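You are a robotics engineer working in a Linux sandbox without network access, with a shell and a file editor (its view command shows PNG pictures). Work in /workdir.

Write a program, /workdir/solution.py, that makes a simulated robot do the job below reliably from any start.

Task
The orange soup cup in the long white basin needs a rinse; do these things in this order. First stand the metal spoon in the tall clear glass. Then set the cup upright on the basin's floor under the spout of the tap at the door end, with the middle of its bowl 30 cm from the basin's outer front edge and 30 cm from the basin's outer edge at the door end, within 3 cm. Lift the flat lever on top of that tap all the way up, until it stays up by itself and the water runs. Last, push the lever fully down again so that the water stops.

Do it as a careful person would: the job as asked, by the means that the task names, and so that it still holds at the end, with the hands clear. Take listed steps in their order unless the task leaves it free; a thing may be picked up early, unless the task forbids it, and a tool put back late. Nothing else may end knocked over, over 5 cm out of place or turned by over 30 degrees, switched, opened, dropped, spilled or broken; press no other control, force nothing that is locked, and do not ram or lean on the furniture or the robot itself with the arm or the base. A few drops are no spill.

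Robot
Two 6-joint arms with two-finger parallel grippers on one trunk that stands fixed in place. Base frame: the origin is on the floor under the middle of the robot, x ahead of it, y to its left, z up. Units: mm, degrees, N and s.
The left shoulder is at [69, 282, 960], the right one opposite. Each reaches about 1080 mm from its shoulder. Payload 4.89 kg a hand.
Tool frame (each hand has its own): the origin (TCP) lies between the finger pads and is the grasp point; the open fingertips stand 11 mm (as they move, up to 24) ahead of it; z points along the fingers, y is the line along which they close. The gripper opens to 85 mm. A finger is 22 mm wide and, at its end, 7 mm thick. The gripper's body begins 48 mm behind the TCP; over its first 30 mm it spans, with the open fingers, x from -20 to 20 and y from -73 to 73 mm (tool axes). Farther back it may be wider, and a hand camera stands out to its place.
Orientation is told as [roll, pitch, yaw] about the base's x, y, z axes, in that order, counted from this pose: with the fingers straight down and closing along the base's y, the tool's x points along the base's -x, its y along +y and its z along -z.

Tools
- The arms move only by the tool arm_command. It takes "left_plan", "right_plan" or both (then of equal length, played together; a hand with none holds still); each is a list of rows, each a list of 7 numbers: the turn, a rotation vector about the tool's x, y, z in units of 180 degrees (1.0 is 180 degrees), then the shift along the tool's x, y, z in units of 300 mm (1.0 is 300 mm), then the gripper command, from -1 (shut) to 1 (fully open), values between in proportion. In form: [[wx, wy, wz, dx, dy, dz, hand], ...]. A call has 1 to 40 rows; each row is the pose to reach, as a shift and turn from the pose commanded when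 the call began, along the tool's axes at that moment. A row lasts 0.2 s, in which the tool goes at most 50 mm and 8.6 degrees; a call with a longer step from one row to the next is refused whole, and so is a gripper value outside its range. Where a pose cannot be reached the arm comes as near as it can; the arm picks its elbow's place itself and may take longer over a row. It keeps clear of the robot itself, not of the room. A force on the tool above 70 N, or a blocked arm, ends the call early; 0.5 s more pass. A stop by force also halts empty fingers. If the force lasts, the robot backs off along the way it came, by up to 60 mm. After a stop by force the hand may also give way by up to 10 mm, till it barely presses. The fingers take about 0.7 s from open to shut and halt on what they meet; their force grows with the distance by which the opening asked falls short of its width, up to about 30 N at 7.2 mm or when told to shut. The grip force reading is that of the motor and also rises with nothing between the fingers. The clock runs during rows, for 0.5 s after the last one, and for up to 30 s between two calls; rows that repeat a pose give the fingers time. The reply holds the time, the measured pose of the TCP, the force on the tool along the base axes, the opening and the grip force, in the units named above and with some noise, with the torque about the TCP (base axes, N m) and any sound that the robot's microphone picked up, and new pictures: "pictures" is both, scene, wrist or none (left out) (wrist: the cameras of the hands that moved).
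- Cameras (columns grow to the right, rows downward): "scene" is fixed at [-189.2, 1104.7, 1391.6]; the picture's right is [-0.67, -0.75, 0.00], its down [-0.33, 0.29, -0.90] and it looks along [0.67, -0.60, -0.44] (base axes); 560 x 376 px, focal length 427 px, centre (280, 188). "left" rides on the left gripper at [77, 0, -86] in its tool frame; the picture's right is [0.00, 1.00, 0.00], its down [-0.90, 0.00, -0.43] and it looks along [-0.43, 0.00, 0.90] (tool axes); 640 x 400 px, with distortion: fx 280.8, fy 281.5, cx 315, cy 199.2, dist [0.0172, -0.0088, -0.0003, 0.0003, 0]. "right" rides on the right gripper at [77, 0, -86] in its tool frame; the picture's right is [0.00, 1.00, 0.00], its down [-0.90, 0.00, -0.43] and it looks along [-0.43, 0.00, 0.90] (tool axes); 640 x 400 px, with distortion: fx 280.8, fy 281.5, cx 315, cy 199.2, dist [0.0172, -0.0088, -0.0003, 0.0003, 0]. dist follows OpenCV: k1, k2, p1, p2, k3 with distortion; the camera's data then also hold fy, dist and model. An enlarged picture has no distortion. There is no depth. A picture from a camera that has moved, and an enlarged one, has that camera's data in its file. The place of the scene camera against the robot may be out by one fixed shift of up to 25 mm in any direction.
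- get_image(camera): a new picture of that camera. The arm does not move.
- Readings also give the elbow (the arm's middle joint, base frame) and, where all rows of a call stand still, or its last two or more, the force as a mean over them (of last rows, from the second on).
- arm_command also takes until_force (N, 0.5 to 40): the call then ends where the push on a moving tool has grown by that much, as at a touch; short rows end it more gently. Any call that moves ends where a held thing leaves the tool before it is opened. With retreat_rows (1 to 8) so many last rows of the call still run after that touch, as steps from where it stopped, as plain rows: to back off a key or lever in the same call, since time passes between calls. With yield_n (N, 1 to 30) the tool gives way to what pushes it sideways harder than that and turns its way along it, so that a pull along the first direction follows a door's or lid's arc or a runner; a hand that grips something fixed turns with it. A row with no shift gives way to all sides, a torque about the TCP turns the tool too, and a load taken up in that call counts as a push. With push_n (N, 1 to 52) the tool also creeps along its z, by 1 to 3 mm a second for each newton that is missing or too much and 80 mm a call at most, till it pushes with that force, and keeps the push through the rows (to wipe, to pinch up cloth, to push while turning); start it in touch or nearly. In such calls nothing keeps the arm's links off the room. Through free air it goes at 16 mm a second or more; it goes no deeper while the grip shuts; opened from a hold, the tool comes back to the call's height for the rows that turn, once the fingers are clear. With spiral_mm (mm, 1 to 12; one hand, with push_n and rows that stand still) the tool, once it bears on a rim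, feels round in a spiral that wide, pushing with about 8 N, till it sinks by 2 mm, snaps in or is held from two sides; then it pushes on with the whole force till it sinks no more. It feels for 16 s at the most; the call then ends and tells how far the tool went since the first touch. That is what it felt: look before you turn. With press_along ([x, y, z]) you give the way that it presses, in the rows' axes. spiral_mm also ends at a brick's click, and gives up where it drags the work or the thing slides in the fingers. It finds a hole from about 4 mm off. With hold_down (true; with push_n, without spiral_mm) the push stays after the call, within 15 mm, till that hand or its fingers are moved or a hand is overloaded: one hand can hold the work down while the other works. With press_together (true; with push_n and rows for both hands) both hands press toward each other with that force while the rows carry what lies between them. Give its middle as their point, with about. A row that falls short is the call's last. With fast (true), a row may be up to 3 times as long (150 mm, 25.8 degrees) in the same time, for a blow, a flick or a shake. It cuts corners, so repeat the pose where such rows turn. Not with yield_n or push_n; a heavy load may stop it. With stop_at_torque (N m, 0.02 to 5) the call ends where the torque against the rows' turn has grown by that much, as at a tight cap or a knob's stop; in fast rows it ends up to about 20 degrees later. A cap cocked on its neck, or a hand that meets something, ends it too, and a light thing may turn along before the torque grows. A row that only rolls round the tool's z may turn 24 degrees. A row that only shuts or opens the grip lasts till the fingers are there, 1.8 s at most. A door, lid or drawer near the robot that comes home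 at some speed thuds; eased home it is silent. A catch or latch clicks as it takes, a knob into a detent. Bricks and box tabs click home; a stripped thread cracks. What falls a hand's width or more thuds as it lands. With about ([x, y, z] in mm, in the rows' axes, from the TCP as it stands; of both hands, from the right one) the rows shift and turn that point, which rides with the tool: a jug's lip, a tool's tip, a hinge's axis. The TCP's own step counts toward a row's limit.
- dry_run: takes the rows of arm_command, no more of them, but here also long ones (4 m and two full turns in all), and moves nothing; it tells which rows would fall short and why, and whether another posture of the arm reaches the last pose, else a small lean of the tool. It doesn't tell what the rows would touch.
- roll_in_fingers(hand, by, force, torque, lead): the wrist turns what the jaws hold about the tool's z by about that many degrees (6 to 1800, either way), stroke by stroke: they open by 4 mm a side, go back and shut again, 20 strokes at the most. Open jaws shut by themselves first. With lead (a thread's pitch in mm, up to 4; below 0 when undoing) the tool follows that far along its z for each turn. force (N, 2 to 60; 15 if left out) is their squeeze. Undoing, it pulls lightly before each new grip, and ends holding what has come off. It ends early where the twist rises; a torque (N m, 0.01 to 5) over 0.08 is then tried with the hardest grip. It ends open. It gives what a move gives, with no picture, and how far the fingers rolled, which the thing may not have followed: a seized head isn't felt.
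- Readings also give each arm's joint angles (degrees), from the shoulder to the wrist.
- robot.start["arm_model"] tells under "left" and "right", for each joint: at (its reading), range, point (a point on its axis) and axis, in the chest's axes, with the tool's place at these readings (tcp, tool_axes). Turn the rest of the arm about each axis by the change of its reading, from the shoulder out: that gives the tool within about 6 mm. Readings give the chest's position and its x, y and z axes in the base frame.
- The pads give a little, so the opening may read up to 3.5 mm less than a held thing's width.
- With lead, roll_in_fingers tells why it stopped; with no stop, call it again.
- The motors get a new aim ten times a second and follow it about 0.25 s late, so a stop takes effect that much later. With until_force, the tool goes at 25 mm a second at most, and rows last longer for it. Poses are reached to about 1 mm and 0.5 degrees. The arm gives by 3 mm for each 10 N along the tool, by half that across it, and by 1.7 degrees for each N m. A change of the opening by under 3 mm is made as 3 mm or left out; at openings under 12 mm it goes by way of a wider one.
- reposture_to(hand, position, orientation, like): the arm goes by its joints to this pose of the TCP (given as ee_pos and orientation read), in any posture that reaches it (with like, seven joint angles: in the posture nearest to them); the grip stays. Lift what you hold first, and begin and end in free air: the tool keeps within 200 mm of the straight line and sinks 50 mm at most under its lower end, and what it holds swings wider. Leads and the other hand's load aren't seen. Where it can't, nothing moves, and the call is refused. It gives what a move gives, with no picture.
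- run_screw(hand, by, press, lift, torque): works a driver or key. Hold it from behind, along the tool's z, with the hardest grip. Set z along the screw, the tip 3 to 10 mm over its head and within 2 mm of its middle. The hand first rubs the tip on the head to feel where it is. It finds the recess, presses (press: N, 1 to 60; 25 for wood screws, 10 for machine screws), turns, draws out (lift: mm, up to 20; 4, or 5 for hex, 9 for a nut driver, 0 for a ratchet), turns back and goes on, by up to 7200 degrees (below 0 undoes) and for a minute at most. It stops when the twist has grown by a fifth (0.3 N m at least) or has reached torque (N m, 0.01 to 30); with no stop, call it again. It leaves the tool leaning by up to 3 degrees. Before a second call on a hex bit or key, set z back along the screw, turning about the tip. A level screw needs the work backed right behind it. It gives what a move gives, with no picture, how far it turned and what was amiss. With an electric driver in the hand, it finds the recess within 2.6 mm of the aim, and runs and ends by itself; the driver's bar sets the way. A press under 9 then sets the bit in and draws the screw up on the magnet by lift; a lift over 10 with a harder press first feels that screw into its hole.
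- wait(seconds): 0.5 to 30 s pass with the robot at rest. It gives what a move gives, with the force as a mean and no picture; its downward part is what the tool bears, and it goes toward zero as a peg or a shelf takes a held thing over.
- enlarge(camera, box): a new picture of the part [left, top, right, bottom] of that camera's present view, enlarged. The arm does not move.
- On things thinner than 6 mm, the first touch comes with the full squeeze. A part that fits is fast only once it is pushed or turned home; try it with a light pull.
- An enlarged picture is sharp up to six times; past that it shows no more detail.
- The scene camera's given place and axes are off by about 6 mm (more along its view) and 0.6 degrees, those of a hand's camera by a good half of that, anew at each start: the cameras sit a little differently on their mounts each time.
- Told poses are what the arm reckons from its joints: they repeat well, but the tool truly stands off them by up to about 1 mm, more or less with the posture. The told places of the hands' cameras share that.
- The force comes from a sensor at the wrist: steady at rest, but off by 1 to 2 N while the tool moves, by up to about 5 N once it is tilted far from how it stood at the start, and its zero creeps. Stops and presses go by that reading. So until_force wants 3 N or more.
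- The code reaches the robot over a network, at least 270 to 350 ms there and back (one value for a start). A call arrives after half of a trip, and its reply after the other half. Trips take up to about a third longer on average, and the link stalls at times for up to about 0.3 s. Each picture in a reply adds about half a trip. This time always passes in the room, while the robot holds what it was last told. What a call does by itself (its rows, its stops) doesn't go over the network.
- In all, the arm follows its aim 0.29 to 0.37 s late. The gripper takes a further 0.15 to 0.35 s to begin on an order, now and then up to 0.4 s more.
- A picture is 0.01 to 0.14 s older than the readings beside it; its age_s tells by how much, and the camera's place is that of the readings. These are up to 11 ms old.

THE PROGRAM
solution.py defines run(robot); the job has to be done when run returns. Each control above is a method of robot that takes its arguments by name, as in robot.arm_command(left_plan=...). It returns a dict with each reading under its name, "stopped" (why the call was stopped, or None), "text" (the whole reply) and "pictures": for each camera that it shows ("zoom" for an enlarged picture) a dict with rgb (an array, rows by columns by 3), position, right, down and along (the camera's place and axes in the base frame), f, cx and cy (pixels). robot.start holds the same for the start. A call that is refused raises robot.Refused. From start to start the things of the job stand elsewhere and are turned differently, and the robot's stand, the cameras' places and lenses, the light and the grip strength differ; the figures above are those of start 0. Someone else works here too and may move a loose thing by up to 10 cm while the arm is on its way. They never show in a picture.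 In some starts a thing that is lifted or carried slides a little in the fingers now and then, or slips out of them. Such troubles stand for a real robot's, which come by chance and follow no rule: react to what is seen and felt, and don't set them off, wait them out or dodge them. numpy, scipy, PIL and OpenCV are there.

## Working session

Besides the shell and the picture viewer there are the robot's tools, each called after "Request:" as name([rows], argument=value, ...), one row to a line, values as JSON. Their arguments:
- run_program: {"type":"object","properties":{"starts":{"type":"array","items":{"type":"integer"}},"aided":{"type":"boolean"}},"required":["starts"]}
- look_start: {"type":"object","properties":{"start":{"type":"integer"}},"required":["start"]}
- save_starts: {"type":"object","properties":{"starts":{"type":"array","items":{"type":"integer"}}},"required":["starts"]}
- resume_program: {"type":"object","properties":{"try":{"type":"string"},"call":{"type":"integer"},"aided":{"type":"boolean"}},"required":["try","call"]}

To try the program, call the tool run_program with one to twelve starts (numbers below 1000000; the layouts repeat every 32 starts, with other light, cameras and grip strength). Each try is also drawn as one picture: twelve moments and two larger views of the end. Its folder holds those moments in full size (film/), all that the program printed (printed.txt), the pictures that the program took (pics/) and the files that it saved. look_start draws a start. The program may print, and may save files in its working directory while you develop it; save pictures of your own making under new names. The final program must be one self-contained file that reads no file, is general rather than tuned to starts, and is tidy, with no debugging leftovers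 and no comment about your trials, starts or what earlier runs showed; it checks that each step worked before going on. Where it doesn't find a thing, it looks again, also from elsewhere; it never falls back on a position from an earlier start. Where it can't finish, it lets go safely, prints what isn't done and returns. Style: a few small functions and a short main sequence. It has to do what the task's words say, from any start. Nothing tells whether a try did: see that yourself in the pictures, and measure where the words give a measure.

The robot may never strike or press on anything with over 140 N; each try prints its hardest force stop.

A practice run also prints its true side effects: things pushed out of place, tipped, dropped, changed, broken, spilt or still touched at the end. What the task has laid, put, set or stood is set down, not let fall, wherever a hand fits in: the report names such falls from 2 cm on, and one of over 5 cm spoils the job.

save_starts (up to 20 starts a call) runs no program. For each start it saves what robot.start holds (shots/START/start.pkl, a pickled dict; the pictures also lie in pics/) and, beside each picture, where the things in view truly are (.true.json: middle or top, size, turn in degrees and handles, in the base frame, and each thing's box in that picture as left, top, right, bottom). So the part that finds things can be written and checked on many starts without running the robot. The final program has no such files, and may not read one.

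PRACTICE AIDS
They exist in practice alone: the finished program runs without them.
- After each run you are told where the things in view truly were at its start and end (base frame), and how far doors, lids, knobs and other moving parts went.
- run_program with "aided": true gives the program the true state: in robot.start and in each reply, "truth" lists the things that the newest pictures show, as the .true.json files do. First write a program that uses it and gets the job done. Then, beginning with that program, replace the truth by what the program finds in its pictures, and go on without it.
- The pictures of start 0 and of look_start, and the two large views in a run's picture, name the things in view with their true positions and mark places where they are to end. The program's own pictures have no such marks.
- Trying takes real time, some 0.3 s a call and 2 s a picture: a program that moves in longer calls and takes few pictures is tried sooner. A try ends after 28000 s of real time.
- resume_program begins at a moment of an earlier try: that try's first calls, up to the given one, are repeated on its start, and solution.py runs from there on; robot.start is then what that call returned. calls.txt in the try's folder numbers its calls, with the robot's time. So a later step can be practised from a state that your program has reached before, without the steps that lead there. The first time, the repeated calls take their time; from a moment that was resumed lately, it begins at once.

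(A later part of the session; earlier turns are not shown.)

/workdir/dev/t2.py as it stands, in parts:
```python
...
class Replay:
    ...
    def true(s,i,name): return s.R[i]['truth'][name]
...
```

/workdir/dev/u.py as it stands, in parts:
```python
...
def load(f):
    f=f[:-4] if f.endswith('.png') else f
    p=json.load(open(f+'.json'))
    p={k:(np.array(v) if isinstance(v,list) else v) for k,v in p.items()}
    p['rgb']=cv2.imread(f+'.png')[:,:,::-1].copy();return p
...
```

```bash
cd /workdir && cut -c1-220 runs/024_start1192/log.txt | head -90; cat runs/024_start1192/printed.txt | cut -c1-400
```

```text
  . arm 2.2 [503.4, 247.0, 1190.6] [0.0, 0.0, 0.0] F [-0.4, 0.2, -0.1] gap 85.2 elb 28.1 -67.8  
  . arm 6.2 [380.1, -0.4, 1120.0] [0.0, 0.2, -89.9] F [0.4, -0.7, -0.1] gap 85.2 elb 72.1 -67.9  
  . arm 7.4 [380.3, 0.0, 1119.9] [-0.1, 0.1, -89.8] F [0.3, -0.5, -0.1] gap 85.2 elb 72.0 -67.9  
  # pic 0 
  = fit_basin [177.32, -167.26, 0.11, 0.55] cpu 0.2
  . arm 11.7 [307.5, 32.8, 949.9] [-0.3, 9.9, -0.1] F [0.4, -0.1, 0.5] gap 85.2 elb 70.0 -67.9  
  # pic 1 
  = fit_mount [-2.83, 1.5, 6.33, 0.55] cpu 0.1
  # pic 2 
  = fit_basin [1.07, -2.49, -0.55, 0.39] cpu 0.0
  . arm 15.8 [468.0, -122.5, 1025.5] [0.0, -47.8, 17.7] F [-0.2, 2.5, -0.2] gap 85.2 elb 156.8 -67.9  
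  # pic 3 
  . arm 18.8 [470.2, 23.4, 1025.3] [0.0, -48.3, -10.8] F [-0.2, 1.6, 0.6] gap 85.2 elb 95.0 -67.9  
  # pic 4 
  = fit_glass [455.82, 242.03, 968.0, 0.21] cpu 0.1
  . arm 21.1 [470.1, 23.1, 1025.0] [0.1, -48.2, -10.7] F [-0.5, 1.6, 0.5] gap 33.5 elb 95.0 -67.9  
  . arm 23.1 [631.7, 30.4, 1012.2] [0.2, -41.9, -0.8] F [0.6, 1.4, 0.3] gap 33.5 elb 186.9 -67.9  
  . arm 26.4 [630.2, 31.5, 968.5] [-0.1, -42.2, -0.2] F [-0.5, 2.4, 0.6] gap 33.5 elb 208.9 -67.9  
   ## moved tall glass [635.0, 69.0, 873.0] -> [635.0, 66.0, 874.0] 179.0 2
  . arm 28.2 [630.2, 31.5, 968.5] [-0.2, -42.2, -0.1] F [-0.8, 2.6, 0.1] gap 8.1 elb 208.9 -67.9  
   ## moved tall glass [635.0, 66.0, 874.0] -> [638.0, 55.0, 874.0] 177.0 2
  . arm 32.0 [630.6, 18.9, 972.4] [-0.2, -42.2, -0.6] F [-0.1, 1.2, 7.6] gap 7.1 elb 210.2 -67.9  
   ## moved tall glass [638.0, 55.0, 874.0] -> [638.0, 58.0, 873.0] 177.0 0
  . arm 34.1 [630.5, 19.0, 972.4] [-0.3, -42.3, -0.5] F [0.2, 1.3, -0.1] gap 33.5 elb 210.1 -67.9  
  . arm 35.9 [630.6, 19.1, 1012.9] [0.1, -41.9, -0.8] F [-0.7, 1.7, 1.0] gap 33.5 elb 190.1 -67.9  
  . arm 38.7 [470.2, -122.2, 1024.6] [0.3, -48.1, 17.6] F [0.1, 1.9, -0.3] gap 33.5 elb 159.0 -67.9  
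  . arm 41.6 [469.5, -122.9, 1024.8] [0.3, -48.1, 17.6] F [0.4, 1.0, 0.0] gap 85.2 elb 159.0 -67.9  
  # pic 5 
  . arm 44.4 [470.2, 23.5, 1025.2] [-0.3, -48.3, -10.3] F [0.0, 1.4, 1.2] gap 85.2 elb 95.1 -67.9  
  # pic 6 
  = fit_glass [458.59, 231.18, 968.0, 0.36] cpu 0.1
  . arm 47.7 [449.7, 47.7, 1000.0] [0.0, 0.1, -0.6] F [-0.2, -0.3, -0.3] gap 85.2 elb 105.2 -67.9  
  # pic 7 
  = fit_cup [312.14, 198.92, 772.0, 0.46] cpu 0.1
  . arm 49.8 [381.2, 108.9, 999.6] [-0.2, -2.7, -0.3] F [-0.6, 0.1, -0.5] gap 85.2 elb 15.1 -67.9  
  # pic 8 
  . arm 52.3 [378.9, -71.7, 999.1] [0.2, -3.1, -0.3] F [0.4, 0.4, -0.7] gap 85.2 elb 124.0 -67.9  
  # pic 9 
  . arm 56.2 [470.8, 28.5, 1000.2] [-0.1, -0.1, -90.6] F [-0.1, 0.2, -0.7] gap 85.2 elb 129.0 -67.9  
  # pic 10 
  = fit_spoon [287.65, 114.42, 798.73, 0.26, 0.74, -0.62, 0.44] cpu 0.9
  . arm 59.8 [470.8, 28.5, 1000.2] [0.0, -0.1, -90.5] F [-0.1, 0.1, -0.4] gap 29.4 elb 129.0 -67.9  
  . arm 61.6 [423.8, -42.0, 897.1] [0.1, 7.1, -109.4] F [0.7, 0.3, -0.8] gap 29.4 elb 174.9 -67.9  
  # pic 11 
  . arm 63.6 [509.4, -72.2, 896.8] [-0.2, 7.0, -109.4] F [-0.3, 0.0, -0.8] gap 29.4 elb 229.0 -67.9  
  # pic 12 
  . arm 65.5 [467.4, -57.7, 846.3] [0.0, 7.0, -109.4] F [0.1, -0.3, -1.2] gap 29.4 elb 220.9 -67.9  
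  # pic 13 
  = fit_spoon [289.47, 117.67, 799.75, 0.26, 0.77, -0.58, 0.56] cpu 1.0
  . arm 68.3 [467.8, -55.9, 847.5] [0.1, 9.0, -108.8] F [0.1, 0.2, -0.9] gap 29.4 elb 220.9 -67.9  
  . arm 71.0 [470.3, -49.5, 807.8] [0.2, 9.5, -108.8] F [-0.3, -0.1, -0.7] gap 29.4 elb 237.0 -67.9  
  . arm 72.9 [470.1, -49.6, 807.9] [0.1, 9.5, -108.8] F [-0.3, -0.3, -0.4] gap 6.8 elb 237.0 -67.9  
  . arm 74.9 [470.7, -49.8, 896.7] [-0.2, 9.6, -108.9] F [0.1, 0.4, -2.0] gap 6.8 elb 204.0 -67.9  
  . arm 77.1 [465.1, -27.5, 943.1] [22.2, 3.7, -74.6] F [-0.1, 0.2, -0.4] gap 0.0 elb 154.9 -67.9 stopped in row 7 (left hand): the held thing left the tool; the commanded pose is now the  
stand_spoon: stopped in row 7 (left hand): the held thing left the tool; the commanded pose is now the measured one
  . arm 81.2 [468.7, -122.5, 1025.4] [-0.4, -47.9, 17.8] F [-0.4, 2.0, 0.4] gap 0.0 elb 157.1 -67.9  
  . arm 83.3 [468.7, -122.4, 1025.2] [-0.4, -47.9, 17.7] F [0.0, 2.1, -0.3] gap 85.2 elb 157.1 -67.9  
  # pic 14 
  . arm 86.2 [469.5, 23.5, 1025.7] [0.3, -48.1, -10.8] F [-0.2, 1.3, 0.4] gap 85.2 elb 94.2 -67.9  
  # pic 15 
  = fit_glass [458.75, 230.77, 968.0, 0.37] cpu 0.1
  . arm 89.6 [449.8, 47.9, 1000.1] [0.1, 0.3, 0.0] F [-0.1, -0.3, -1.6] gap 85.2 elb 106.0 -67.9  
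  # pic 16 
  = fit_cup [312.17, 198.65, 772.0, 0.47] cpu 0.1
  . arm 91.7 [380.5, 109.1, 999.5] [0.0, -3.3, -0.5] F [0.2, 0.2, -1.0] gap 85.2 elb 13.9 -67.9  
  # pic 17 
  . arm 94.2 [378.7, -71.9, 1000.1] [0.2, -2.9, -0.5] F [0.1, -0.1, -0.4] gap 85.2 elb 124.0 -67.9  
  # pic 18 
  . arm 98.2 [470.0, 28.4, 999.9] [-0.2, -0.2, -90.7] F [0.8, -0.7, -0.5] gap 85.2 elb 128.1 -67.9  
  # pic 19 
  = fit_spoon [344.02, 115.31, 798.09, -0.22, 0.76, -0.62, 0.41] cpu 1.0
  . arm 101.4 [469.9, 28.3, 999.9] [-0.1, -0.2, -90.6] F [0.4, -0.5, -0.3] gap 30.1 elb 128.1 -67.9  
  . arm 103.2 [480.7, -69.0, 896.0] [0.1, 7.1, -74.5] F [0.1, 0.1, -0.3] gap 30.1 elb 221.1 -67.9  
  # pic 20 
  . arm 105.1 [532.6, -52.9, 897.1] [-0.4, 6.6, -74.3] F [0.0, 0.5, -0.6] gap 30.1 elb 244.0 -67.9  
  # pic 21 
  . arm 107.0 [523.7, -56.3, 845.6] [0.2, 6.9, -74.7] F [-0.2, 0.4, -0.9] gap 30.1 elb 256.0 -67.9  
  # pic 22 
  = fit_spoon [342.05, 117.54, 800.48, -0.22, 0.78, -0.59, 0.6] cpu 1.0
  . arm 109.7 [521.7, -56.2, 847.7] [0.1, 8.8, -74.7] F [0.8, -0.1, -0.7] gap 30.1 elb 257.1 -67.9  
  . arm 112.2 [519.3, -50.7, 808.0] [0.2, 9.6, -74.7] F [0.3, -0.9, -0.8] gap 30.1 elb 270.1 -67.9  
  . arm 114.0 [519.3, -50.8, 808.0] [0.1, 9.6, -74.7] F [0.1, -0.5, -0.6] gap 7.1 elb 270.1 -67.9  
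  . arm 115.6 [520.4, -49.9, 877.1] [0.0, 9.0, -74.7] F [0.1, 0.3, -0.8] gap 0.0 elb 244.8 -67.9 stopped in row 5 (left hand): the held thing left the tool; the commanded pose is now the  
  . arm 117.2 [520.7, -49.9, 876.7] [0.0, 9.1, -74.7] F [0.2, -0.1, -0.3] gap 20.1 elb 245.9 -67.9  
  . arm 118.5 [521.0, -54.6, 906.5] [0.0, 9.1, -74.7] F [0.1, 0.2, -0.7] gap 20.1 elb 238.0 -67.9  
stand_spoon: stopped in row 5 (left hand): the held thing left the tool; the commanded pose is now the measured one
  . arm 123.2 [469.0, -122.2, 1025.8] [-0.3, -48.0, 17.9] F [-0.1, 2.9, -0.8] gap 20.1 elb 157.0 -67.9  
  . arm 125.1 [469.0, -122.1, 1025.3] [-0.2, -48.0, 17.7] F [0.3, 1.6, -0.4] gap 85.2 elb 158.0 -67.9  
  # pic 23 
  . arm 128.0 [469.4, 23.5, 1025.9] [0.1, -48.1, -10.7] F [0.3, 1.1, 0.2] gap 85.2 elb 93.8 -67.9  
```

View /workdir/runs/024_start1192/film.png

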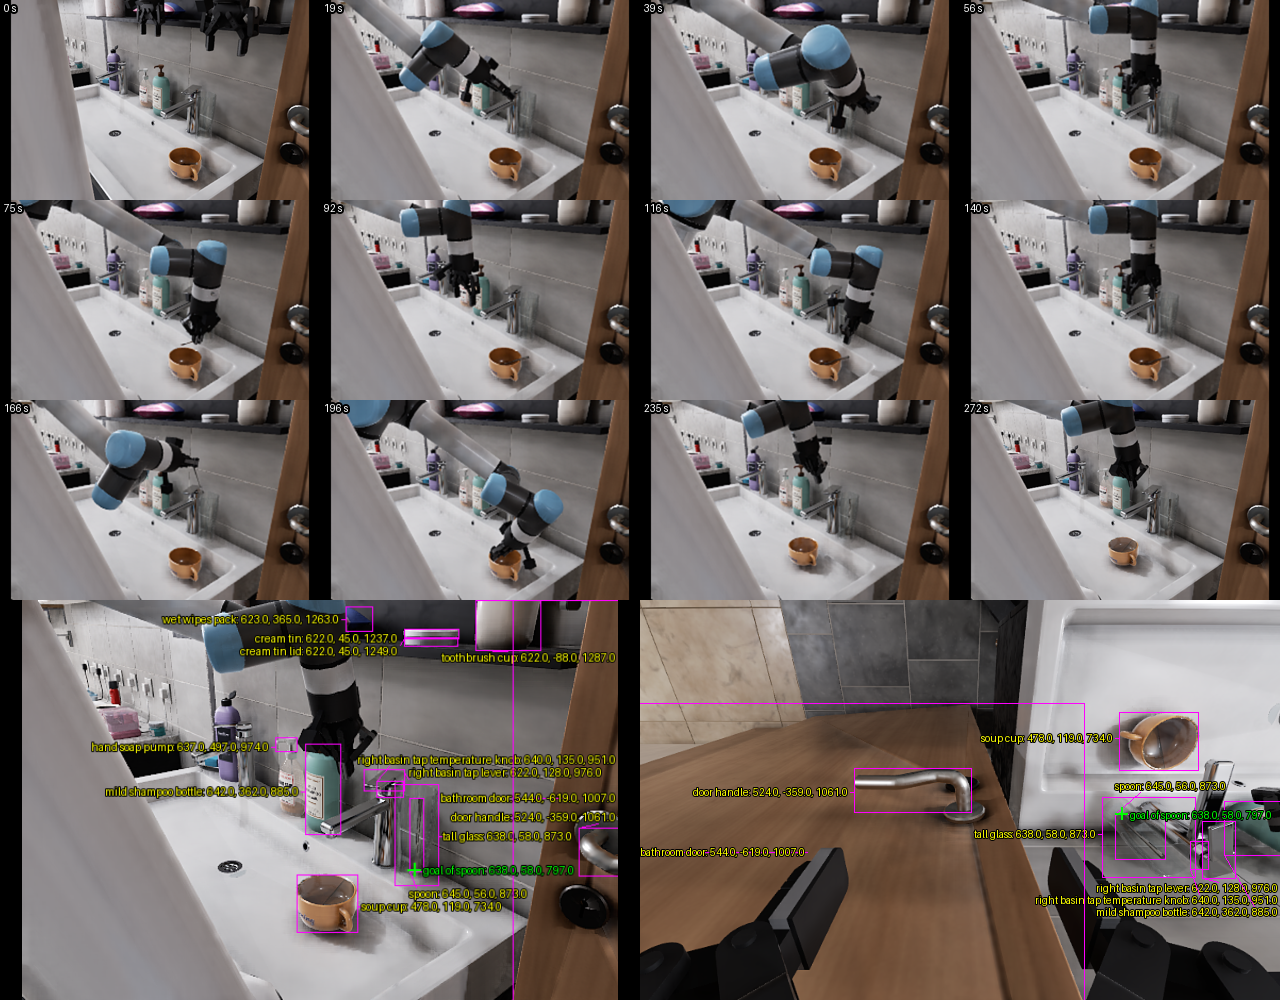

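```bash
cd /workdir && for s in 1128 1160 1192; do echo == $s; grep -n -E "fit_glass|## moved tall|gap (7|8)\.[0-9] " runs/024_start$s/log.txt | cut -c1-150 | head -14; done; ls shots | head -50 | tr '\n' ' '
```

```text
== 1128
15:  = fit_glass [457.77, 241.01, 968.0, 0.19] cpu 0.1
19:   ## moved tall glass [635.0, 69.0, 873.0] -> [637.0, 67.0, 874.0] 177.0 2
20:  . arm 28.4 [632.3, 31.7, 967.7] [-0.3, -41.9, -0.2] F [-1.2, 0.2, -0.7] gap 8.4 elb 210.2 -68.0  
21:   ## moved tall glass [637.0, 67.0, 874.0] -> [637.0, 56.0, 874.0] 176.0 2
22:  . arm 32.1 [632.1, 20.2, 967.7] [0.3, -42.2, -1.1] F [-1.9, -0.3, -4.6] gap 8.4 elb 213.0 -68.0  
23:   ## moved tall glass [637.0, 56.0, 874.0] -> [638.0, 60.0, 873.0] 176.0 0
31:  = fit_glass [456.62, 231.44, 968.0, 0.4] cpu 0.1
58:  = fit_glass [459.87, 231.73, 968.0, 0.58] cpu 0.0
59:  = fit_glass [462.31, 231.94, 968.0, 0.58] cpu 0.1
63:  = fit_glass [461.96, 233.81, 968.0, 0.18] cpu 0.0
64:  = fit_glass [491.37, 246.4, 968.0, 0.25] cpu 0.1
67:  = fit_glass [452.42, 235.5, 968.0, 0.22] cpu 0.0
68:  = fit_glass [428.92, 217.81, 968.0, 0.35] cpu 0.1
87:  . arm 119.5 [439.4, 43.7, 770.2] [0.1, -35.0, 74.3] F [-0.6, 0.3, -0.2] gap 7.5 elb 238.9 -68.0  
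== 1160
15:  = fit_glass [453.17, 239.45, 968.0, 0.19] cpu 0.1
19:   ## moved tall glass [635.0, 69.0, 873.0] -> [634.0, 66.0, 874.0] -179.0 1
20:  . arm 29.0 [628.8, 32.5, 968.4] [-0.3, -42.3, 0.2] F [0.4, -1.0, 1.6] gap 8.0 elb 208.0 -67.0  
21:   ## moved tall glass [634.0, 66.0, 874.0] -> [634.0, 55.0, 874.0] -179.0 2
22:  . arm 32.8 [629.1, 21.1, 968.3] [0.4, -41.9, -0.6] F [0.3, -0.8, -0.9] gap 8.0 elb 210.9 -67.0  
23:   ## moved tall glass [634.0, 55.0, 874.0] -> [634.0, 59.0, 873.0] -179.0 0
31:  = fit_glass [452.15, 229.23, 968.0, 0.3] cpu 0.1
52:  . arm 72.3 [469.7, -51.2, 810.7] [-0.4, 8.2, -109.3] F [0.2, 0.2, 0.4] gap 7.2 elb 236.8 -67.0  
53:  . arm 74.3 [469.6, -51.9, 899.9] [0.0, 8.4, -109.3] F [0.2, 0.4, -0.5] gap 7.2 elb 200.9 -67.0  
58:  = fit_glass [452.97, 229.27, 968.0, 0.45] cpu 0.0
59:  = fit_glass [455.06, 229.57, 968.0, 0.45] cpu 0.1
63:  = fit_glass [454.67, 230.53, 968.0, 0.2] cpu 0.0
64:  = fit_glass [484.37, 239.91, 968.0, 0.22] cpu 0.1
67:  = fit_glass [450.95, 229.39, 968.0, 0.16] cpu 0.0
== 1192
15:  = fit_glass [455.82, 242.03, 968.0, 0.21] cpu 0.1
19:   ## moved tall glass [635.0, 69.0, 873.0] -> [635.0, 66.0, 874.0] 179.0 2
20:  . arm 28.2 [630.2, 31.5, 968.5] [-0.2, -42.2, -0.1] F [-0.8, 2.6, 0.1] gap 8.1 elb 208.9 -67.9  
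21:   ## moved tall glass [635.0, 66.0, 874.0] -> [638.0, 55.0, 874.0] 177.0 2
22:  . arm 32.0 [630.6, 18.9, 972.4] [-0.2, -42.2, -0.6] F [-0.1, 1.2, 7.6] gap 7.1 elb 210.2 -67.9  
23:   ## moved tall glass [638.0, 55.0, 874.0] -> [638.0, 58.0, 873.0] 177.0 0
31:  = fit_glass [458.59, 231.18, 968.0, 0.36] cpu 0.1
61:  = fit_glass [458.75, 230.77, 968.0, 0.37] cpu 0.1
82:  . arm 114.0 [519.3, -50.8, 808.0] [0.1, 9.6, -74.7] F [0.1, -0.5, -0.6] gap 7.1 elb 270.1 -67.9  
92:  = fit_glass [458.66, 231.0, 968.0, 0.36] cpu 0.1
118:  = fit_glass [459.43, 230.79, 968.0, 0.52] cpu 0.0
119:  = fit_glass [459.56, 230.79, 968.0, 0.52] cpu 0.1
123:  = fit_glass [464.55, 233.92, 968.0, 0.22] cpu 0.0
124:  = fit_glass [483.11, 239.95, 968.0, 0.24] cpu 0.1
0 1 10 11 12 13 14 15 16 17 18 19 2 20 21 22 23 24 25 26 27 28 29 3 30 31 4 5 6 7 8 9 
```

```bash
cd /workdir && cat dev/vision.py; cat dev/sumrun.py
```

```text
# Finding things in pictures. Each fit gives its result and how well that matches, from about 0 to 1.

BRIGHT, GREEN, ORANGE = np.array([[1 / 3, 1 / 3, 1 / 3], [-0.6, 1, -0.4], [1, 0, -1]])


class View:
    """A picture in logarithmic colour, with the place and axes of its camera and the pose of the hand."""

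    def __init__(self, picture, place, axes, hand):
        self.rgb, self.place, self.axes, self.hand = picture["rgb"], place, axes, hand
        self.focus = np.array([picture["f"], picture.get("fy", picture["f"])])
        self.centre = np.array([picture["cx"], picture["cy"]]) - 0.5
        self.dist = picture.get("dist", [0, 0])
        self.colour = np.log(cv2.GaussianBlur(self.rgb.astype(np.float32), (0, 0), 0.7) + 12)

    def bend(self, flat):
        square = np.minimum(flat[..., :1] ** 2 + flat[..., 1:] ** 2, 3)
        return 1 + square * (self.dist[0] + square * self.dist[1])

    def pixels(self, points):
        local = (points - self.place) @ self.axes
        flat = local[..., :2] / np.maximum(local[..., 2:], 5)
        return flat * self.bend(flat) * self.focus + self.centre

    def hide(self, points):
        """Blank what lies behind the hull of these points."""
        cv2.fillConvexPoly(self.colour, cv2.convexHull(self.pixels(points).astype(np.int32)), [np.nan] * 3)

    def sample(self, points):
        """The colours at these points; NaN where they are out of sight."""
        pixels = self.pixels(points).astype(np.float32).reshape(-1, points.shape[-2], 2)
        return cv2.remap(self.colour, pixels, None, cv2.INTER_LINEAR, borderValue=[np.nan] * 3).reshape(points.shape)

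    def step(self, points, across):
        """The change of colour from one side of these points to the other."""
        return self.sample(points + across) - self.sample(points - across)

    def edge(self, points, across):
        """How clear an edge of any colours is at each point, from 0 to 1."""
        return np.nan_to_num(np.tanh(np.linalg.norm(self.step(points, across), axis=-1) / 0.6))

    def bar(self, points, direction, half_width, blur):
        """How clearly a bar stands out from both its sides at each point, from 0 to 1."""
        across = unit(np.cross(direction, points - self.place))
        return np.minimum(*[self.edge(points + side * half_width * across, blur * across) for side in (-1, 1)])

    def lines(self):
        """For each straight edge in sight, the rays to its two ends."""
        found = [cv2.createLineSegmentDetector().detect(self.rgb[..., k].copy())[0] for k in (0, 2)]
        ends = np.vstack([np.zeros((0, 1, 4))] + [ends for ends in found if ends is not None]).reshape(-1, 2, 2)
        columns, rows = ends.mean(1).astype(int).T
        wanted = (np.linalg.norm(ends[:, 0] - ends[:, 1], axis=1) > 11) & np.isfinite(self.colour[rows, columns, 0])
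        flat = (ends[wanted] - self.centre) / self.focus
        return unit(np.insert(flat / self.bend(flat), 2, 1, -1) @ self.axes.T)


def agreement(values, scale):
    """Mean of the values, each saturating at about the scale; what is out of sight adds nothing."""
    return np.nan_to_num(np.tanh(values / scale)).mean(-1)


def best_fit(score, guesses, steps, blur, tries=3):
    """Climb from the best guesses, in ever smaller steps and with ever sharper edges."""
    values = np.concatenate([score(part, blur) for part in np.array_split(guesses, len(guesses) // 2000 + 1)])
    around, fits = grid(*[[0, -1, 1]] * len(steps)) * steps, []
    for guess in guesses[np.argsort(-values)[:tries]]:
        for shrink in np.geomspace(1, 0.07, 12):
            values = score(guess + shrink * around, blur * max(shrink, 0.35))
            guess = guess + shrink * around[values.argmax()]
        fits.append((guess, values.max()))
    return max(fits, key=lambda fit: fit[1])


def fit_basin(view, xs, ys, yaws):
    """The basin's corner as (x, y, yaw), from its two white outer edges."""
    along = np.linspace(15, 330, 30)[:, None]

    def score(guesses, blur):
        corner, total = guesses[:, None] * [1, 1, 0] + RIM_Z * Z, 0
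        a, b = heading(guesses[:, 2:]), heading(guesses[:, 2:] + 90)
        for edge, inward in (a, b), (b, a):
            line = corner + along * edge + 2 * inward
            inside, outside = (np.exp(view.sample(line + side * inward) @ BRIGHT) for side in (blur, -blur))
            total += agreement(inside - outside, 200) / 2
        return total

    return best_fit(score, grid(xs, ys, yaws), [4, 4, 1], 6, 5)


def fit_mount(view):
    """How far the camera sits off its told place, in tool axes, from the open fingertips against white."""
    edges = [((11, 43.5, 10.5), (11, 49, 10.5), Z), ((9, 43, 10.5), (-7, 43, 10.5), -Y),
             ((-11, 43, 5), (-11, 43, -12), -Y), ((11, 50, 9), (11, 50, 4), Y)]
    points = np.vstack([np.linspace(a, b, 8) * [1, side, 1] for a, b, _ in edges for side in (-1, 1)])
    outward = np.vstack([[way * [1, side, 1]] * 8 for _, _, way in edges for side in (-1, 1)])
    point, axes = view.hand

    def score(shifts, blur):
        return agreement(view.step(point + (points - shifts[:, None]) @ axes.T, blur * outward @ axes.T) @ BRIGHT, 1)

    return best_fit(score, grid(*[np.arange(-12, 13, 1.5)] * 3), [1, 1, 1], 1.6)


def fit_cup(views):
    """The middle of the upright cup's rim, which is orange against the basin and bright against its bowl."""
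    ring = heading(np.arange(0, 360, 8))

    def score(guesses, blur):
        rim, total = guesses[:, None] + CUP_RADIUS * ring, 0
        for view in views:
            total += agreement(view.step(rim, -blur * ring) @ ORANGE, 0.8)
            total += agreement(view.step(rim - 5 * ring, blur * ring) @ BRIGHT, 0.8)
        return total / len(views) / 2

    return best_fit(score, grid(np.arange(110, 370, 4), np.arange(100, 520, 4), [CUP_TOP]), [2, 2, 0], 4.5)


def fit_cup_and_handle(views):
    """The cup and the top of its handle, which is the most orange place round it."""
    cup, quality = fit_cup(views)
    ring = heading(np.arange(0, 360, 4))
    points = cup - 8 * Z + ring[:, None] * np.arange(72, 94, 3)[:, None]
    side = ring[sum(agreement(view.sample(points) @ ORANGE, 1) for view in views).argmax()]
    return (cup, cup + 80 * side - 4 * Z), quality


def fit_glass(views, near=None):
    """The middle of the glass's mouth. The glass has dark edges and tints the wall green."""
    heights = np.linspace(830, 962, 45)
    radii = np.interp(heights, *GLASS_SHAPE)[:, None]

    def score(guesses, blur):
        foot, total = guesses[:, None] * [1, 1, 0], 0
        for view in views:
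            sight = (view.place - foot) * [1, 1, 0]
            toward = np.minimum(radii / np.linalg.norm(sight, axis=2, keepdims=True), 1)
            for side in (-1, 1):
                outward = toward * unit(sight) + side * np.sqrt(1 - toward ** 2) * np.cross(Z, unit(sight))
                edge = foot + heights[:, None] * Z + radii * outward
                total += agreement(view.step(edge[:, 20:], blur * outward[:, 20:]) @ BRIGHT, 0.2)
                total += agreement(view.step(edge - 2 * outward, -(3 + blur) * outward) @ GREEN, 0.05)
        return total / len(views) / 4

    ledge = grid(np.arange(425, 495, 3), np.arange(15, 248, 3), [GLASS_TOP])
    return best_fit(score, ledge if near is None else near[None], [2, 2, 0], 3.5)


def spoon_score(views, end, direction, blur):
    """How well spoons with these handle ends and directions match: a grey bar that ends there."""
    along = np.r_[-11:0:3, 2:60:4, 63:126:7, 131:156:5]
    points = end[:, None] + along[:, None] * direction[:, None]
    half_width, total = np.interp(along, *SPOON_SHAPE)[:, None], 0
    for view in views:
        grey = np.interp(np.nan_to_num(view.sample(points) @ ORANGE), [0.35, 0.7], [1, 0])
        bar = view.bar(points, direction[:, None], half_width, blur) * np.where(along < 60, grey, 1)
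        total += (bar * np.sign(along)).mean(1) + 0.08 * view.edge(end[:, None], blur * direction[:, None])[:, 0]
    return total / len(views)


def lines_in_space(views):
    """The ends of the straight edges that two of the pictures agree on."""
    lines = []
    for (a, a_rays), (b, b_rays) in permutations([(view.place, view.lines()) for view in views], 2):
        normals = np.cross(b_rays[:, 0], b_rays[:, 1])
        depths = normals @ (b - a) / (a_rays @ normals.T + 1e-12)
        ends = (a + depths[..., None] * a_rays[:, :, None]).transpose(0, 2, 1, 3)
        sides = np.cross(normals[:, None], b_rays) @ (ends.mean(2) - b)[..., None]
        lines.append(ends[sides[..., 0, 0] * sides[..., 1, 0] < 0])
    return np.vstack(lines)


def fit_spoon(views):
    """The handle end and the direction of the spoon, wherever it rests in the basin."""
    def parts(guesses):
        direction = heading(guesses[..., 3], guesses[..., 4])
        return guesses[..., :3] - 30 * direction, direction

    def score(guesses, blur):
        return spoon_score(views, *parts(guesses), blur) * np.interp(abs(guesses[:, 4]), [48, 65], [1, 0.3])

    lines = lines_in_space(views)
    end, other = np.vstack([lines, lines[:, ::-1]]).transpose(1, 0, 2)
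    direction = unit(other - end)
    both = np.hstack([end, end + SPOON_LENGTH * direction])
    inside = ((both > [40, 30, FLOOR_Z - 15] * 2) & (both < [430, 600, 835, 430, 600, 790])).all(1)
    if not inside.any():
        return None, 0
    guesses = np.column_stack([end + 30 * direction, bearing(direction), rise(direction)])[inside]
    fit, quality = best_fit(score, guesses, [2.5, 2.5, 2.5, 2, 2], 3, 10)
    return parts(fit), quality


def fit_standing_spoon(views, glass):
    """The best match of a spoon that stands in the glass."""
    def score(guesses, blur):
        end, tip = glass + np.insert(guesses[:, :2], 2, -18, 1), glass + np.insert(guesses[:, 2:], 2, -174, 1)
        inside = (np.hypot(*guesses.T[:2]) < 37) & (np.hypot(*guesses.T[2:]) < 20)
        return inside * spoon_score(views, end, unit(tip - end), blur)

    return best_fit(score, grid(*[np.arange(-36, 37, 4)] * 2, *[np.arange(-16, 17, 8)] * 2), [2, 2, 4, 4], 3)


def in_tool(angle):
    """The direction, in tool axes, of a spoon held at this angle to the fingers."""
    return heading(0, 90 - angle)


def fit_held_spoon(view, grip):
    """The grip on a spoon that may have slid and turned in the fingers, from its round bowl and its end."""
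    point, axes = view.hand
    across, upward = heading(np.arange(0, 360, 15))[:, :2, None].transpose(1, 0, 2)

    def end_of(slide, angle):
        return grip.end + 15 * in_tool(grip.angle) + (slide[..., None] - 15) * in_tool(grip.angle + angle)

    def score(guesses, blur):
        slide, angle, aside = guesses.T[..., None]
        end, along = point + end_of(slide, angle) @ axes.T, in_tool(grip.angle + angle) @ axes.T
        bowl = end + 143.5 * along + aside[..., None] * axes[:, 1]
        outward = across * axes[:, 1] + upward * unit(np.cross(bowl - view.place, axes[:, 1]))
        return (view.edge(bowl + 11.7 * outward, blur * outward).mean(1)
                + 0.3 * view.edge(end, blur * along)[:, 0] - 0.006 * abs(guesses).sum(1))

    guesses = grid(np.arange(-6, 24), np.arange(-15, 16, 0.5), np.arange(-4, 5))
    (slide, angle, _), quality = best_fit(score, guesses, [0.7, 0.4, 0.7], 1.8)
    return Grip(end_of(slide, angle), grip.angle + angle, grip.roll), quality


def on_lever(lever, reach, height, aside=0):
    """A point so far along the lever from its pivot, above the pivot and to the side."""
    x, y, yaw, lift = lever
    pivot = np.stack(np.broadcast_arrays(x, y, PIVOT_Z), -1)
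    return pivot + reach * heading(yaw + 180, lift) + height * heading(yaw + 180, lift + 90) + aside * heading(yaw + 90)


def fit_lever(views):
    """The pivot, swivel and lift of the flat lever on the tap, from the edges of its free end."""
    edges = [([97, h, -15], [97, h, 15]) for h in (8, 14)] + [([50, 14, w], [94, 14, w]) for w in (-17, 17)]
    marks = np.vstack([np.linspace(a, b, 8) for a, b in edges]).T[..., None]

    def levers(guesses):
        x, y, yaw, lift = guesses.T
        pivot = TAP[2].mean(0) + 12 * heading(yaw)
        return np.array([pivot[..., 0] + x, pivot[..., 1] + y, yaw, np.clip(lift, 0, LEVER_TRAVEL)])

    def score(guesses, blur):
        points = on_lever(levers(guesses)[..., None], *marks)
        direction = np.repeat(points[:, 1::8] - points[:, ::8], 8, 1)
        edges = [view.edge(points, blur * unit(np.cross(direction, points - view.place))) for view in views]
        return np.mean(edges, (0, 2)) - 0.006 * np.hypot(*guesses.T[:2])

    guesses = grid([-4, 0, 4], [-4, 0, 4], np.arange(-45, 46, 1.5), np.linspace(0, LEVER_TRAVEL, 20))
    fit, quality = best_fit(score, guesses, [1.5, 1.5, 1, 1], 3, 5)
    return Lever(*levers(fit)), quality


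def fit_stream(view):
    """Water under the spout: a pale upright bar against the cup's bowl."""
    heights = np.arange(780, 860, 4)[:, None] * Z

    def score(guesses, blur):
        points = (guesses * [1, 1, 0])[:, None] + heights
        across = (guesses[:, 2, None, None] + blur) * unit(np.cross(Z, points - view.place))
        left, middle, right = (view.sample(points + side * across) @ ORANGE for side in (-1, 0, 1))
        return agreement(np.minimum(left, right) - middle, 0.3)

    return best_fit(score, grid(GOAL[0] + np.arange(-10, 17, 2), GOAL[1] + np.arange(-14, 15), [2, 4]), [1, 1, 0], 1.5)
import sys,glob,re
for d in sorted(glob.glob(f'/workdir/runs/{sys.argv[1]}_start*')):
    L=open(d+'/log.txt').read().split('\n')
    q={}
    for l in L:
        m=re.match(r'  = fit_(\w+) \[(.*)\]',l)
        if m: q.setdefault(m[1],[]).append(m[2].split(', ')[-1])
    press=[l[l.index("['"):][:70] for l in L if 'leant' in l or 'thud' in l or 'sound' in l or 'struck' in l]
    print(d.split('/')[-1],[l.strip()[:75] for l in L if l and not l.startswith(('  ','Done'))],press[:3],'DONE' if any(l.startswith('Done') for l in L) else 'NOT DONE')
    if len(sys.argv)>2: print('    ',' | '.join(k+' '+' '.join(v) for k,v in q.items()))
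```

```bash
cd /workdir && cat dev/motion.py dev/vision.py dev/steps.py > solution.py && grep -c "development recorder" solution.py; awk 'length>120' solution.py | wc -l; python -c "import solution; print('ok')"; grep -n -E "open\(|pickle|truth|import " solution.py; wc -l solution.py; cp solution.py dev/final_025.py
python - <<'E'
import json,glob,numpy as np
out=[]
for s in range(32):
    T={}
    for f in glob.glob(f'shots/{s}/**/*.true.json',recursive=True):
        d=json.load(open(f))
        d=d if isinstance(d,list) else d.get('things',d)
        for t in d: T[t['name']]=t
    tr=[k for k in T if 'trough' in k or 'basin' in k]
    try:
        g=np.array(T['tall glass']['centre']); k=np.array(T['right basin tap temperature knob']['centre'])
        out.append((round(float(np.hypot(*(g-k)[:2]))),s,(g-k)[:2].tolist()))
    except Exception as e: out.append((999,s,str(e)))
print(sorted(out))
E
```

```text
0
0
ok
6:from collections import namedtuple
7:from itertools import permutations
9:import cv2
10:import numpy as np
11:from scipy.spatial.transform import Rotation
896 solution.py
[(66, 8, [-5.0, -66.0]), (84, 21, [10.0, -83.0]), (85, 11, [-4.0, -85.0]), (106, 9, [18.0, -104.0]), (108, 10, [6.0, -108.0]), (116, 29, [2.0, -116.0]), (137, 24, [14.0, -136.0]), (140, 1, [11.0, -140.0]), (151, 12, [-16.0, -150.0]), (157, 25, [18.0, -156.0]), (162, 2, [-2.0, -162.0]), (165, 4, [0.0, -165.0]), (166, 13, [15.0, -165.0]), (185, 5, [-1.0, -185.0]), (186, 26, [-14.0, -185.0]), (188, 22, [17.0, -187.0]), (190, 7, [7.0, -190.0]), (201, 16, [11.0, -201.0]), (205, 28, [20.0, -204.0]), (205, 30, [-9.0, -205.0]), (208, 15, [10.0, -208.0]), (212, 0, [22.0, -211.0]), (213, 23, [0.0, -213.0]), (213, 31, [22.0, -212.0]), (216, 18, [7.0, -216.0]), (217, 14, [-5.0, -217.0]), (222, 20, [-4.0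, -222.0]), (232, 19, [-2.0, -232.0]), (236, 6, [-8.0, -236.0]), (261, 27, [19.0, -260.0]), (267, 3, [22.0, -266.0]), (999, 17, "'right basin tap temperature knob'")]
```

Request:
run_program(starts=[1028,1029,1030,1031,1033,1034,1041,1053,1163,1173,1224,1256], aided=false)

```text
start 1028: the program ran to its end; ended at 165 s after 81 calls; force stops 0; side effects: none; picture: runs/025_start1028/film.png
truly, at the start (base frame, mm): spoon middle [538.0, 51.0, 755.0], turned 71.0 degrees; tall glass middle [690.0, 20.0, 873.0], turned -158.0 degrees; soup cup middle [539.0, 59.0, 736.0], turned -108.0 degrees; trough basin top [460.0, 500.0, 697.0], turned -180.0 degrees; right basin tap lever middle [672.0, 178.0, 976.0], turned to -0.0 degrees (shut 0.0, open 28.0); wet wipes pack middle [673.0, 415.0, 1263.0], turned -90.0 degrees; cream tin middle [672.0, 95.0, 1237.0], turned 180.0 degrees; cream tin lid middle [672.0, 95.0, 1249.0], turned 180.0 degrees; toothbrush cup middle [672.0, -38.0, 1287.0], turned -172.0 degrees; mild shampoo pump middle [688.0, 414.0, 1019.0], slid to -0.0 (shut 0.0, open 14.0); door handle middle [574.0, -309.0, 1061.0], turned to -0.0 degrees (shut 0.0, open 35.0); right basin tap temperature knob middle [690.0, 185.0, 951.0], turned to -22.0 degrees (shut -50.0, open 50.0); hand soap pump middle [687.0, 547.0, 974.0], slid to -0.0 (shut 0.0, open 14.0); mild shampoo bottle middle [692.0, 412.0, 885.0], turned -88.0 degrees
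truly, at the end (base frame, mm): spoon middle [678.0, 20.0, 871.0], turned 0.0 degrees; tall glass middle [690.0, 20.0, 873.0], turned -158.0 degrees; soup cup middle [528.0, 166.0, 734.0], turned -102.0 degrees; trough basin top [460.0, 500.0, 697.0], turned -180.0 degrees; right basin tap lever middle [672.0, 178.0, 976.0], turned to -0.0 degrees (shut 0.0, open 28.0); right basin tap temperature knob middle [690.0, 185.0, 951.0], turned to -22.0 degrees (shut -50.0, open 50.0); cream tin middle [672.0, 95.0, 1237.0], turned 180.0 degrees; cream tin lid middle [672.0, 95.0, 1249.0], turned 180.0 degrees; door handle middle [574.0, -309.0, 1061.0], turned to -0.0 degrees (shut 0.0, open 35.0); mild shampoo pump middle [688.0, 414.0, 1019.0], slid to -0.0 (shut 0.0, open 14.0); toothbrush cup middle [672.0, -38.0, 1287.0], turned -172.0 degrees; mild shampoo bottle middle [692.0, 412.0, 885.0], turned -88.0 degrees; wet wipes pack middle [673.0, 415.0, 1263.0], turned -90.0 degrees; bathroom door middle [594.0, -569.0, 1007.0], turned to 85.6 degrees (shut 0.0, open 88.0); hand soap pump middle [687.0, 547.0, 974.0], slid to -0.0 (shut 0.0, open 14.0)
truly, parts that move: right basin tap lever turns from 0 (shut) to 28 (open) degrees: -0 at the start, -0 to 28 on the way, -0 at the end; mild shampoo pump slides from 0 (shut) to 14 (open) mm: -0 at the start, -0 to -0 on the way, -0 at the end; door handle turns from 0 (shut) to 35 (open) degrees: -0 at the start, -0 to -0 on the way, -0 at the end; right basin tap temperature knob turns from -50 (shut) to 50 (open) degrees: -22 at the start, -22 to -21.9 on the way, -22 at the end; hand soap pump slides from 0 (shut) to 14 (open) mm: -0 at the start, -0 to -0 on the way, -0 at the end; bathroom door turns from 0 (shut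) to 88 (open) degrees: 85.6 at the start, 85.6 to 85.6 on the way, 85.6 at the end; vanity upper right drawer slides from 0 (shut) to 370 (open) mm: 0 at the start, 0 to 0 on the way, 0 at the end
Done: the spoon stands in the glass, the cup is rinsed and the tap is shut.

start 1029: the program ran to its end; ended at 166 s after 81 calls; force stops 0; side effects: none; picture: runs/025_start1029/film.png
truly, at the start (base frame, mm): spoon middle [488.0, 1.0, 755.0], turned 71.0 degrees; tall glass middle [639.0, -50.0, 873.0], turned 109.0 degrees; soup cup middle [489.0, 9.0, 736.0], turned -108.0 degrees; trough basin top [410.0, 450.0, 697.0], turned 180.0 degrees; right basin tap lever middle [622.0, 128.0, 976.0], turned to -0.0 degrees (shut 0.0, open 28.0); wet wipes pack middle [623.0, 365.0, 1263.0], turned -90.0 degrees; toothbrush cup middle [622.0, -88.0, 1287.0], turned -172.0 degrees; toothbrush middle [634.0, -87.0, 1331.0], turned 50.0 degrees; cream tin middle [622.0, 45.0, 1237.0], turned 180.0 degrees; cream tin lid middle [622.0, 45.0, 1249.0], turned 180.0 degrees; mild shampoo pump middle [638.0, 364.0, 1019.0], slid to -0.0 (shut 0.0, open 14.0); door handle middle [524.0, -359.0, 1061.0], turned to -0.0 degrees (shut 0.0, open 35.0); right basin tap temperature knob middle [640.0, 135.0, 951.0], turned to -22.0 degrees (shut -50.0, open 50.0); hand soap pump middle [637.0, 497.0, 974.0], slid to -0.0 (shut 0.0, open 14.0); mild shampoo bottle middle [642.0, 362.0, 885.0], turned -88.0 degrees; hand soap bottle middle [642.0, 495.0, 862.0], turned -85.0 degrees
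truly, at the end (base frame, mm): spoon middle [643.0, -45.0, 873.0], turned -1.0 degrees; tall glass middle [639.0, -50.0, 873.0], turned 109.0 degrees; soup cup middle [476.0, 122.0, 734.0], turned -100.0 degrees; trough basin top [410.0, 450.0, 697.0], turned 180.0 degrees; right basin tap lever middle [622.0, 127.0, 976.0], turned to -0.0 degrees (shut 0.0, open 28.0); right basin tap temperature knob middle [640.0, 135.0, 951.0], turned to -22.3 degrees (shut -50.0, open 50.0); cream tin middle [622.0, 45.0, 1237.0], turned 180.0 degrees; cream tin lid middle [622.0, 45.0, 1249.0], turned 180.0 degrees; door handle middle [524.0, -359.0, 1061.0], turned to -0.0 degrees (shut 0.0, open 35.0); mild shampoo pump middle [638.0, 364.0, 1019.0], slid to -0.0 (shut 0.0, open 14.0); toothbrush cup middle [622.0, -88.0, 1287.0], turned -172.0 degrees; mild shampoo bottle middle [642.0, 362.0, 885.0], turned -88.0 degrees; wet wipes pack middle [623.0, 365.0, 1263.0], turned -90.0 degrees; bathroom door middle [543.0, -619.0, 1007.0], turned to 85.6 degrees (shut 0.0, open 88.0); hand soap pump middle [637.0, 497.0, 974.0], slid to -0.0 (shut 0.0, open 14.0)
truly, parts that move: right basin tap lever turns from 0 (shut) to 28 (open) degrees: -0 at the start, -0 to 28 on the way, -0 at the end; mild shampoo pump slides from 0 (shut) to 14 (open) mm: -0 at the start, -0 to -0 on the way, -0 at the end; door handle turns from 0 (shut) to 35 (open) degrees: -0 at the start, -0 to -0 on the way, -0 at the end; right basin tap temperature knob turns from -50 (shut) to 50 (open) degrees: -22 at the start, -22.3 to -22 on the way, -22.3 at the end; hand soap pump slides from 0 (shut) to 14 (open) mm: -0 at the start, -0 to -0 on the way, -0 at the end; bathroom door turns from 0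 (shut) to 88 (open) degrees: 85.6 at the start, 85.6 to 85.6 on the way, 85.6 at the end
Done: the spoon stands in the glass, the cup is rinsed and the tap is shut.

start 1030: the program ran to its end; ended at 163 s after 80 calls; force stops 0; side effects: none; picture: runs/025_start1030/film.png
truly, at the start (base frame, mm): spoon middle [538.0, 51.0, 755.0], turned 71.0 degrees; tall glass middle [682.0, -51.0, 873.0], turned 160.0 degrees; soup cup middle [539.0, 59.0, 736.0], turned -108.0 degrees; trough basin top [460.0, 500.0, 697.0], turned 180.0 degrees; right basin tap lever middle [672.0, 178.0, 976.0], turned to -0.0 degrees (shut 0.0, open 28.0); wet wipes pack middle [673.0, 415.0, 1263.0], turned -90.0 degrees; cream tin lid middle [672.0, 95.0, 1249.0], turned 180.0 degrees; cream tin middle [672.0, 95.0, 1237.0], turned 180.0 degrees; toothbrush cup middle [672.0, -38.0, 1287.0], turned -172.0 degrees; mild shampoo pump middle [688.0, 414.0, 1019.0], slid to -0.0 (shut 0.0, open 14.0); door handle middle [574.0, -309.0, 1061.0], turned to -0.0 degrees (shut 0.0, open 35.0); right basin tap temperature knob middle [690.0, 185.0, 951.0], turned to -22.0 degrees (shut -50.0, open 50.0); hand soap pump middle [687.0, 547.0, 974.0], slid to -0.0 (shut 0.0, open 14.0)
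truly, at the end (base frame, mm): spoon middle [685.0, -50.0, 873.0], turned -4.0 degrees; tall glass middle [682.0, -51.0, 873.0], turned 160.0 degrees; soup cup middle [528.0, 169.0, 734.0], turned -99.0 degrees; trough basin top [460.0, 500.0, 697.0], turned 180.0 degrees; right basin tap lever middle [672.0, 177.0, 976.0], turned to -0.0 degrees (shut 0.0, open 28.0); right basin tap temperature knob middle [690.0, 185.0, 951.0], turned to -22.1 degrees (shut -50.0, open 50.0); cream tin middle [672.0, 95.0, 1237.0], turned 180.0 degrees; cream tin lid middle [672.0, 95.0, 1249.0], turned 180.0 degrees; door handle middle [574.0, -309.0, 1061.0], turned to -0.0 degrees (shut 0.0, open 35.0); mild shampoo pump middle [688.0, 414.0, 1019.0], slid to -0.0 (shut 0.0, open 14.0); toothbrush cup middle [672.0, -38.0, 1287.0], turned -172.0 degrees; mild shampoo bottle middle [692.0, 412.0, 885.0], turned -88.0 degrees; wet wipes pack middle [673.0, 415.0, 1263.0], turned -90.0 degrees; bathroom door middle [593.0, -569.0, 1007.0], turned to 85.6 degrees (shut 0.0, open 88.0); hand soap pump middle [687.0, 547.0, 974.0], slid to -0.0 (shut 0.0, open 14.0)
truly, parts that move: right basin tap lever turns from 0 (shut) to 28 (open) degrees: -0 at the start, -0 to 28 on the way, -0 at the end; mild shampoo pump slides from 0 (shut) to 14 (open) mm: -0 at the start, -0 to -0 on the way, -0 at the end; door handle turns from 0 (shut) to 35 (open) degrees: -0 at the start, -0 to -0 on the way, -0 at the end; right basin tap temperature knob turns from -50 (shut) to 50 (open) degrees: -22 at the start, -22.1 to -22 on the way, -22.1 at the end; hand soap pump slides from 0 (shut) to 14 (open) mm: -0 at the start, -0 to -0 on the way, -0 at the end; bathroom door turns from 0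 (shut) to 88 (open) degrees: 85.6 at the start, 85.6 to 85.6 on the way, 85.6 at the end; vanity upper right drawer slides from 0 (shut) to 370 (open) mm: 0 at the start, 0 to 0 on the way, 0 at the end
Done: the spoon stands in the glass, the cup is rinsed and the tap is shut.

start 1031: the program ran to its end; ended at 168 s after 81 calls; force stops 0; side effects: none; picture: runs/025_start1031/film.png
truly, at the start (base frame, mm): spoon middle [538.0, 51.0, 755.0], turned 71.0 degrees; tall glass middle [697.0, -5.0, 873.0], turned -11.0 degrees; soup cup middle [539.0, 59.0, 736.0], turned -108.0 degrees; trough basin top [460.0, 500.0, 697.0], turned 180.0 degrees; right basin tap lever middle [672.0, 178.0, 976.0], turned to -0.0 degrees (shut 0.0, open 28.0); wet wipes pack middle [673.0, 415.0, 1263.0], turned -90.0 degrees; toothbrush cup middle [672.0, -38.0, 1287.0], turned -172.0 degrees; door handle middle [574.0, -309.0, 1061.0], turned to -0.0 degrees (shut 0.0, open 35.0); toothbrush middle [684.0, -37.0, 1331.0], turned 50.0 degrees; cream tin lid middle [672.0, 95.0, 1249.0], turned 180.0 degrees; cream tin middle [672.0, 95.0, 1237.0], turned 180.0 degrees; toothbrush middle [694.0, -26.0, 1330.0], turned 9.0 degrees; mild shampoo pump middle [688.0, 414.0, 1019.0], slid to -0.0 (shut 0.0, open 14.0); right basin tap temperature knob middle [690.0, 185.0, 951.0], turned to -22.0 degrees (shut -50.0, open 50.0); hand soap pump middle [687.0, 547.0, 974.0], slid to -0.0 (shut 0.0, open 14.0); mild shampoo bottle middle [692.0, 412.0, 885.0], turned -88.0 degrees
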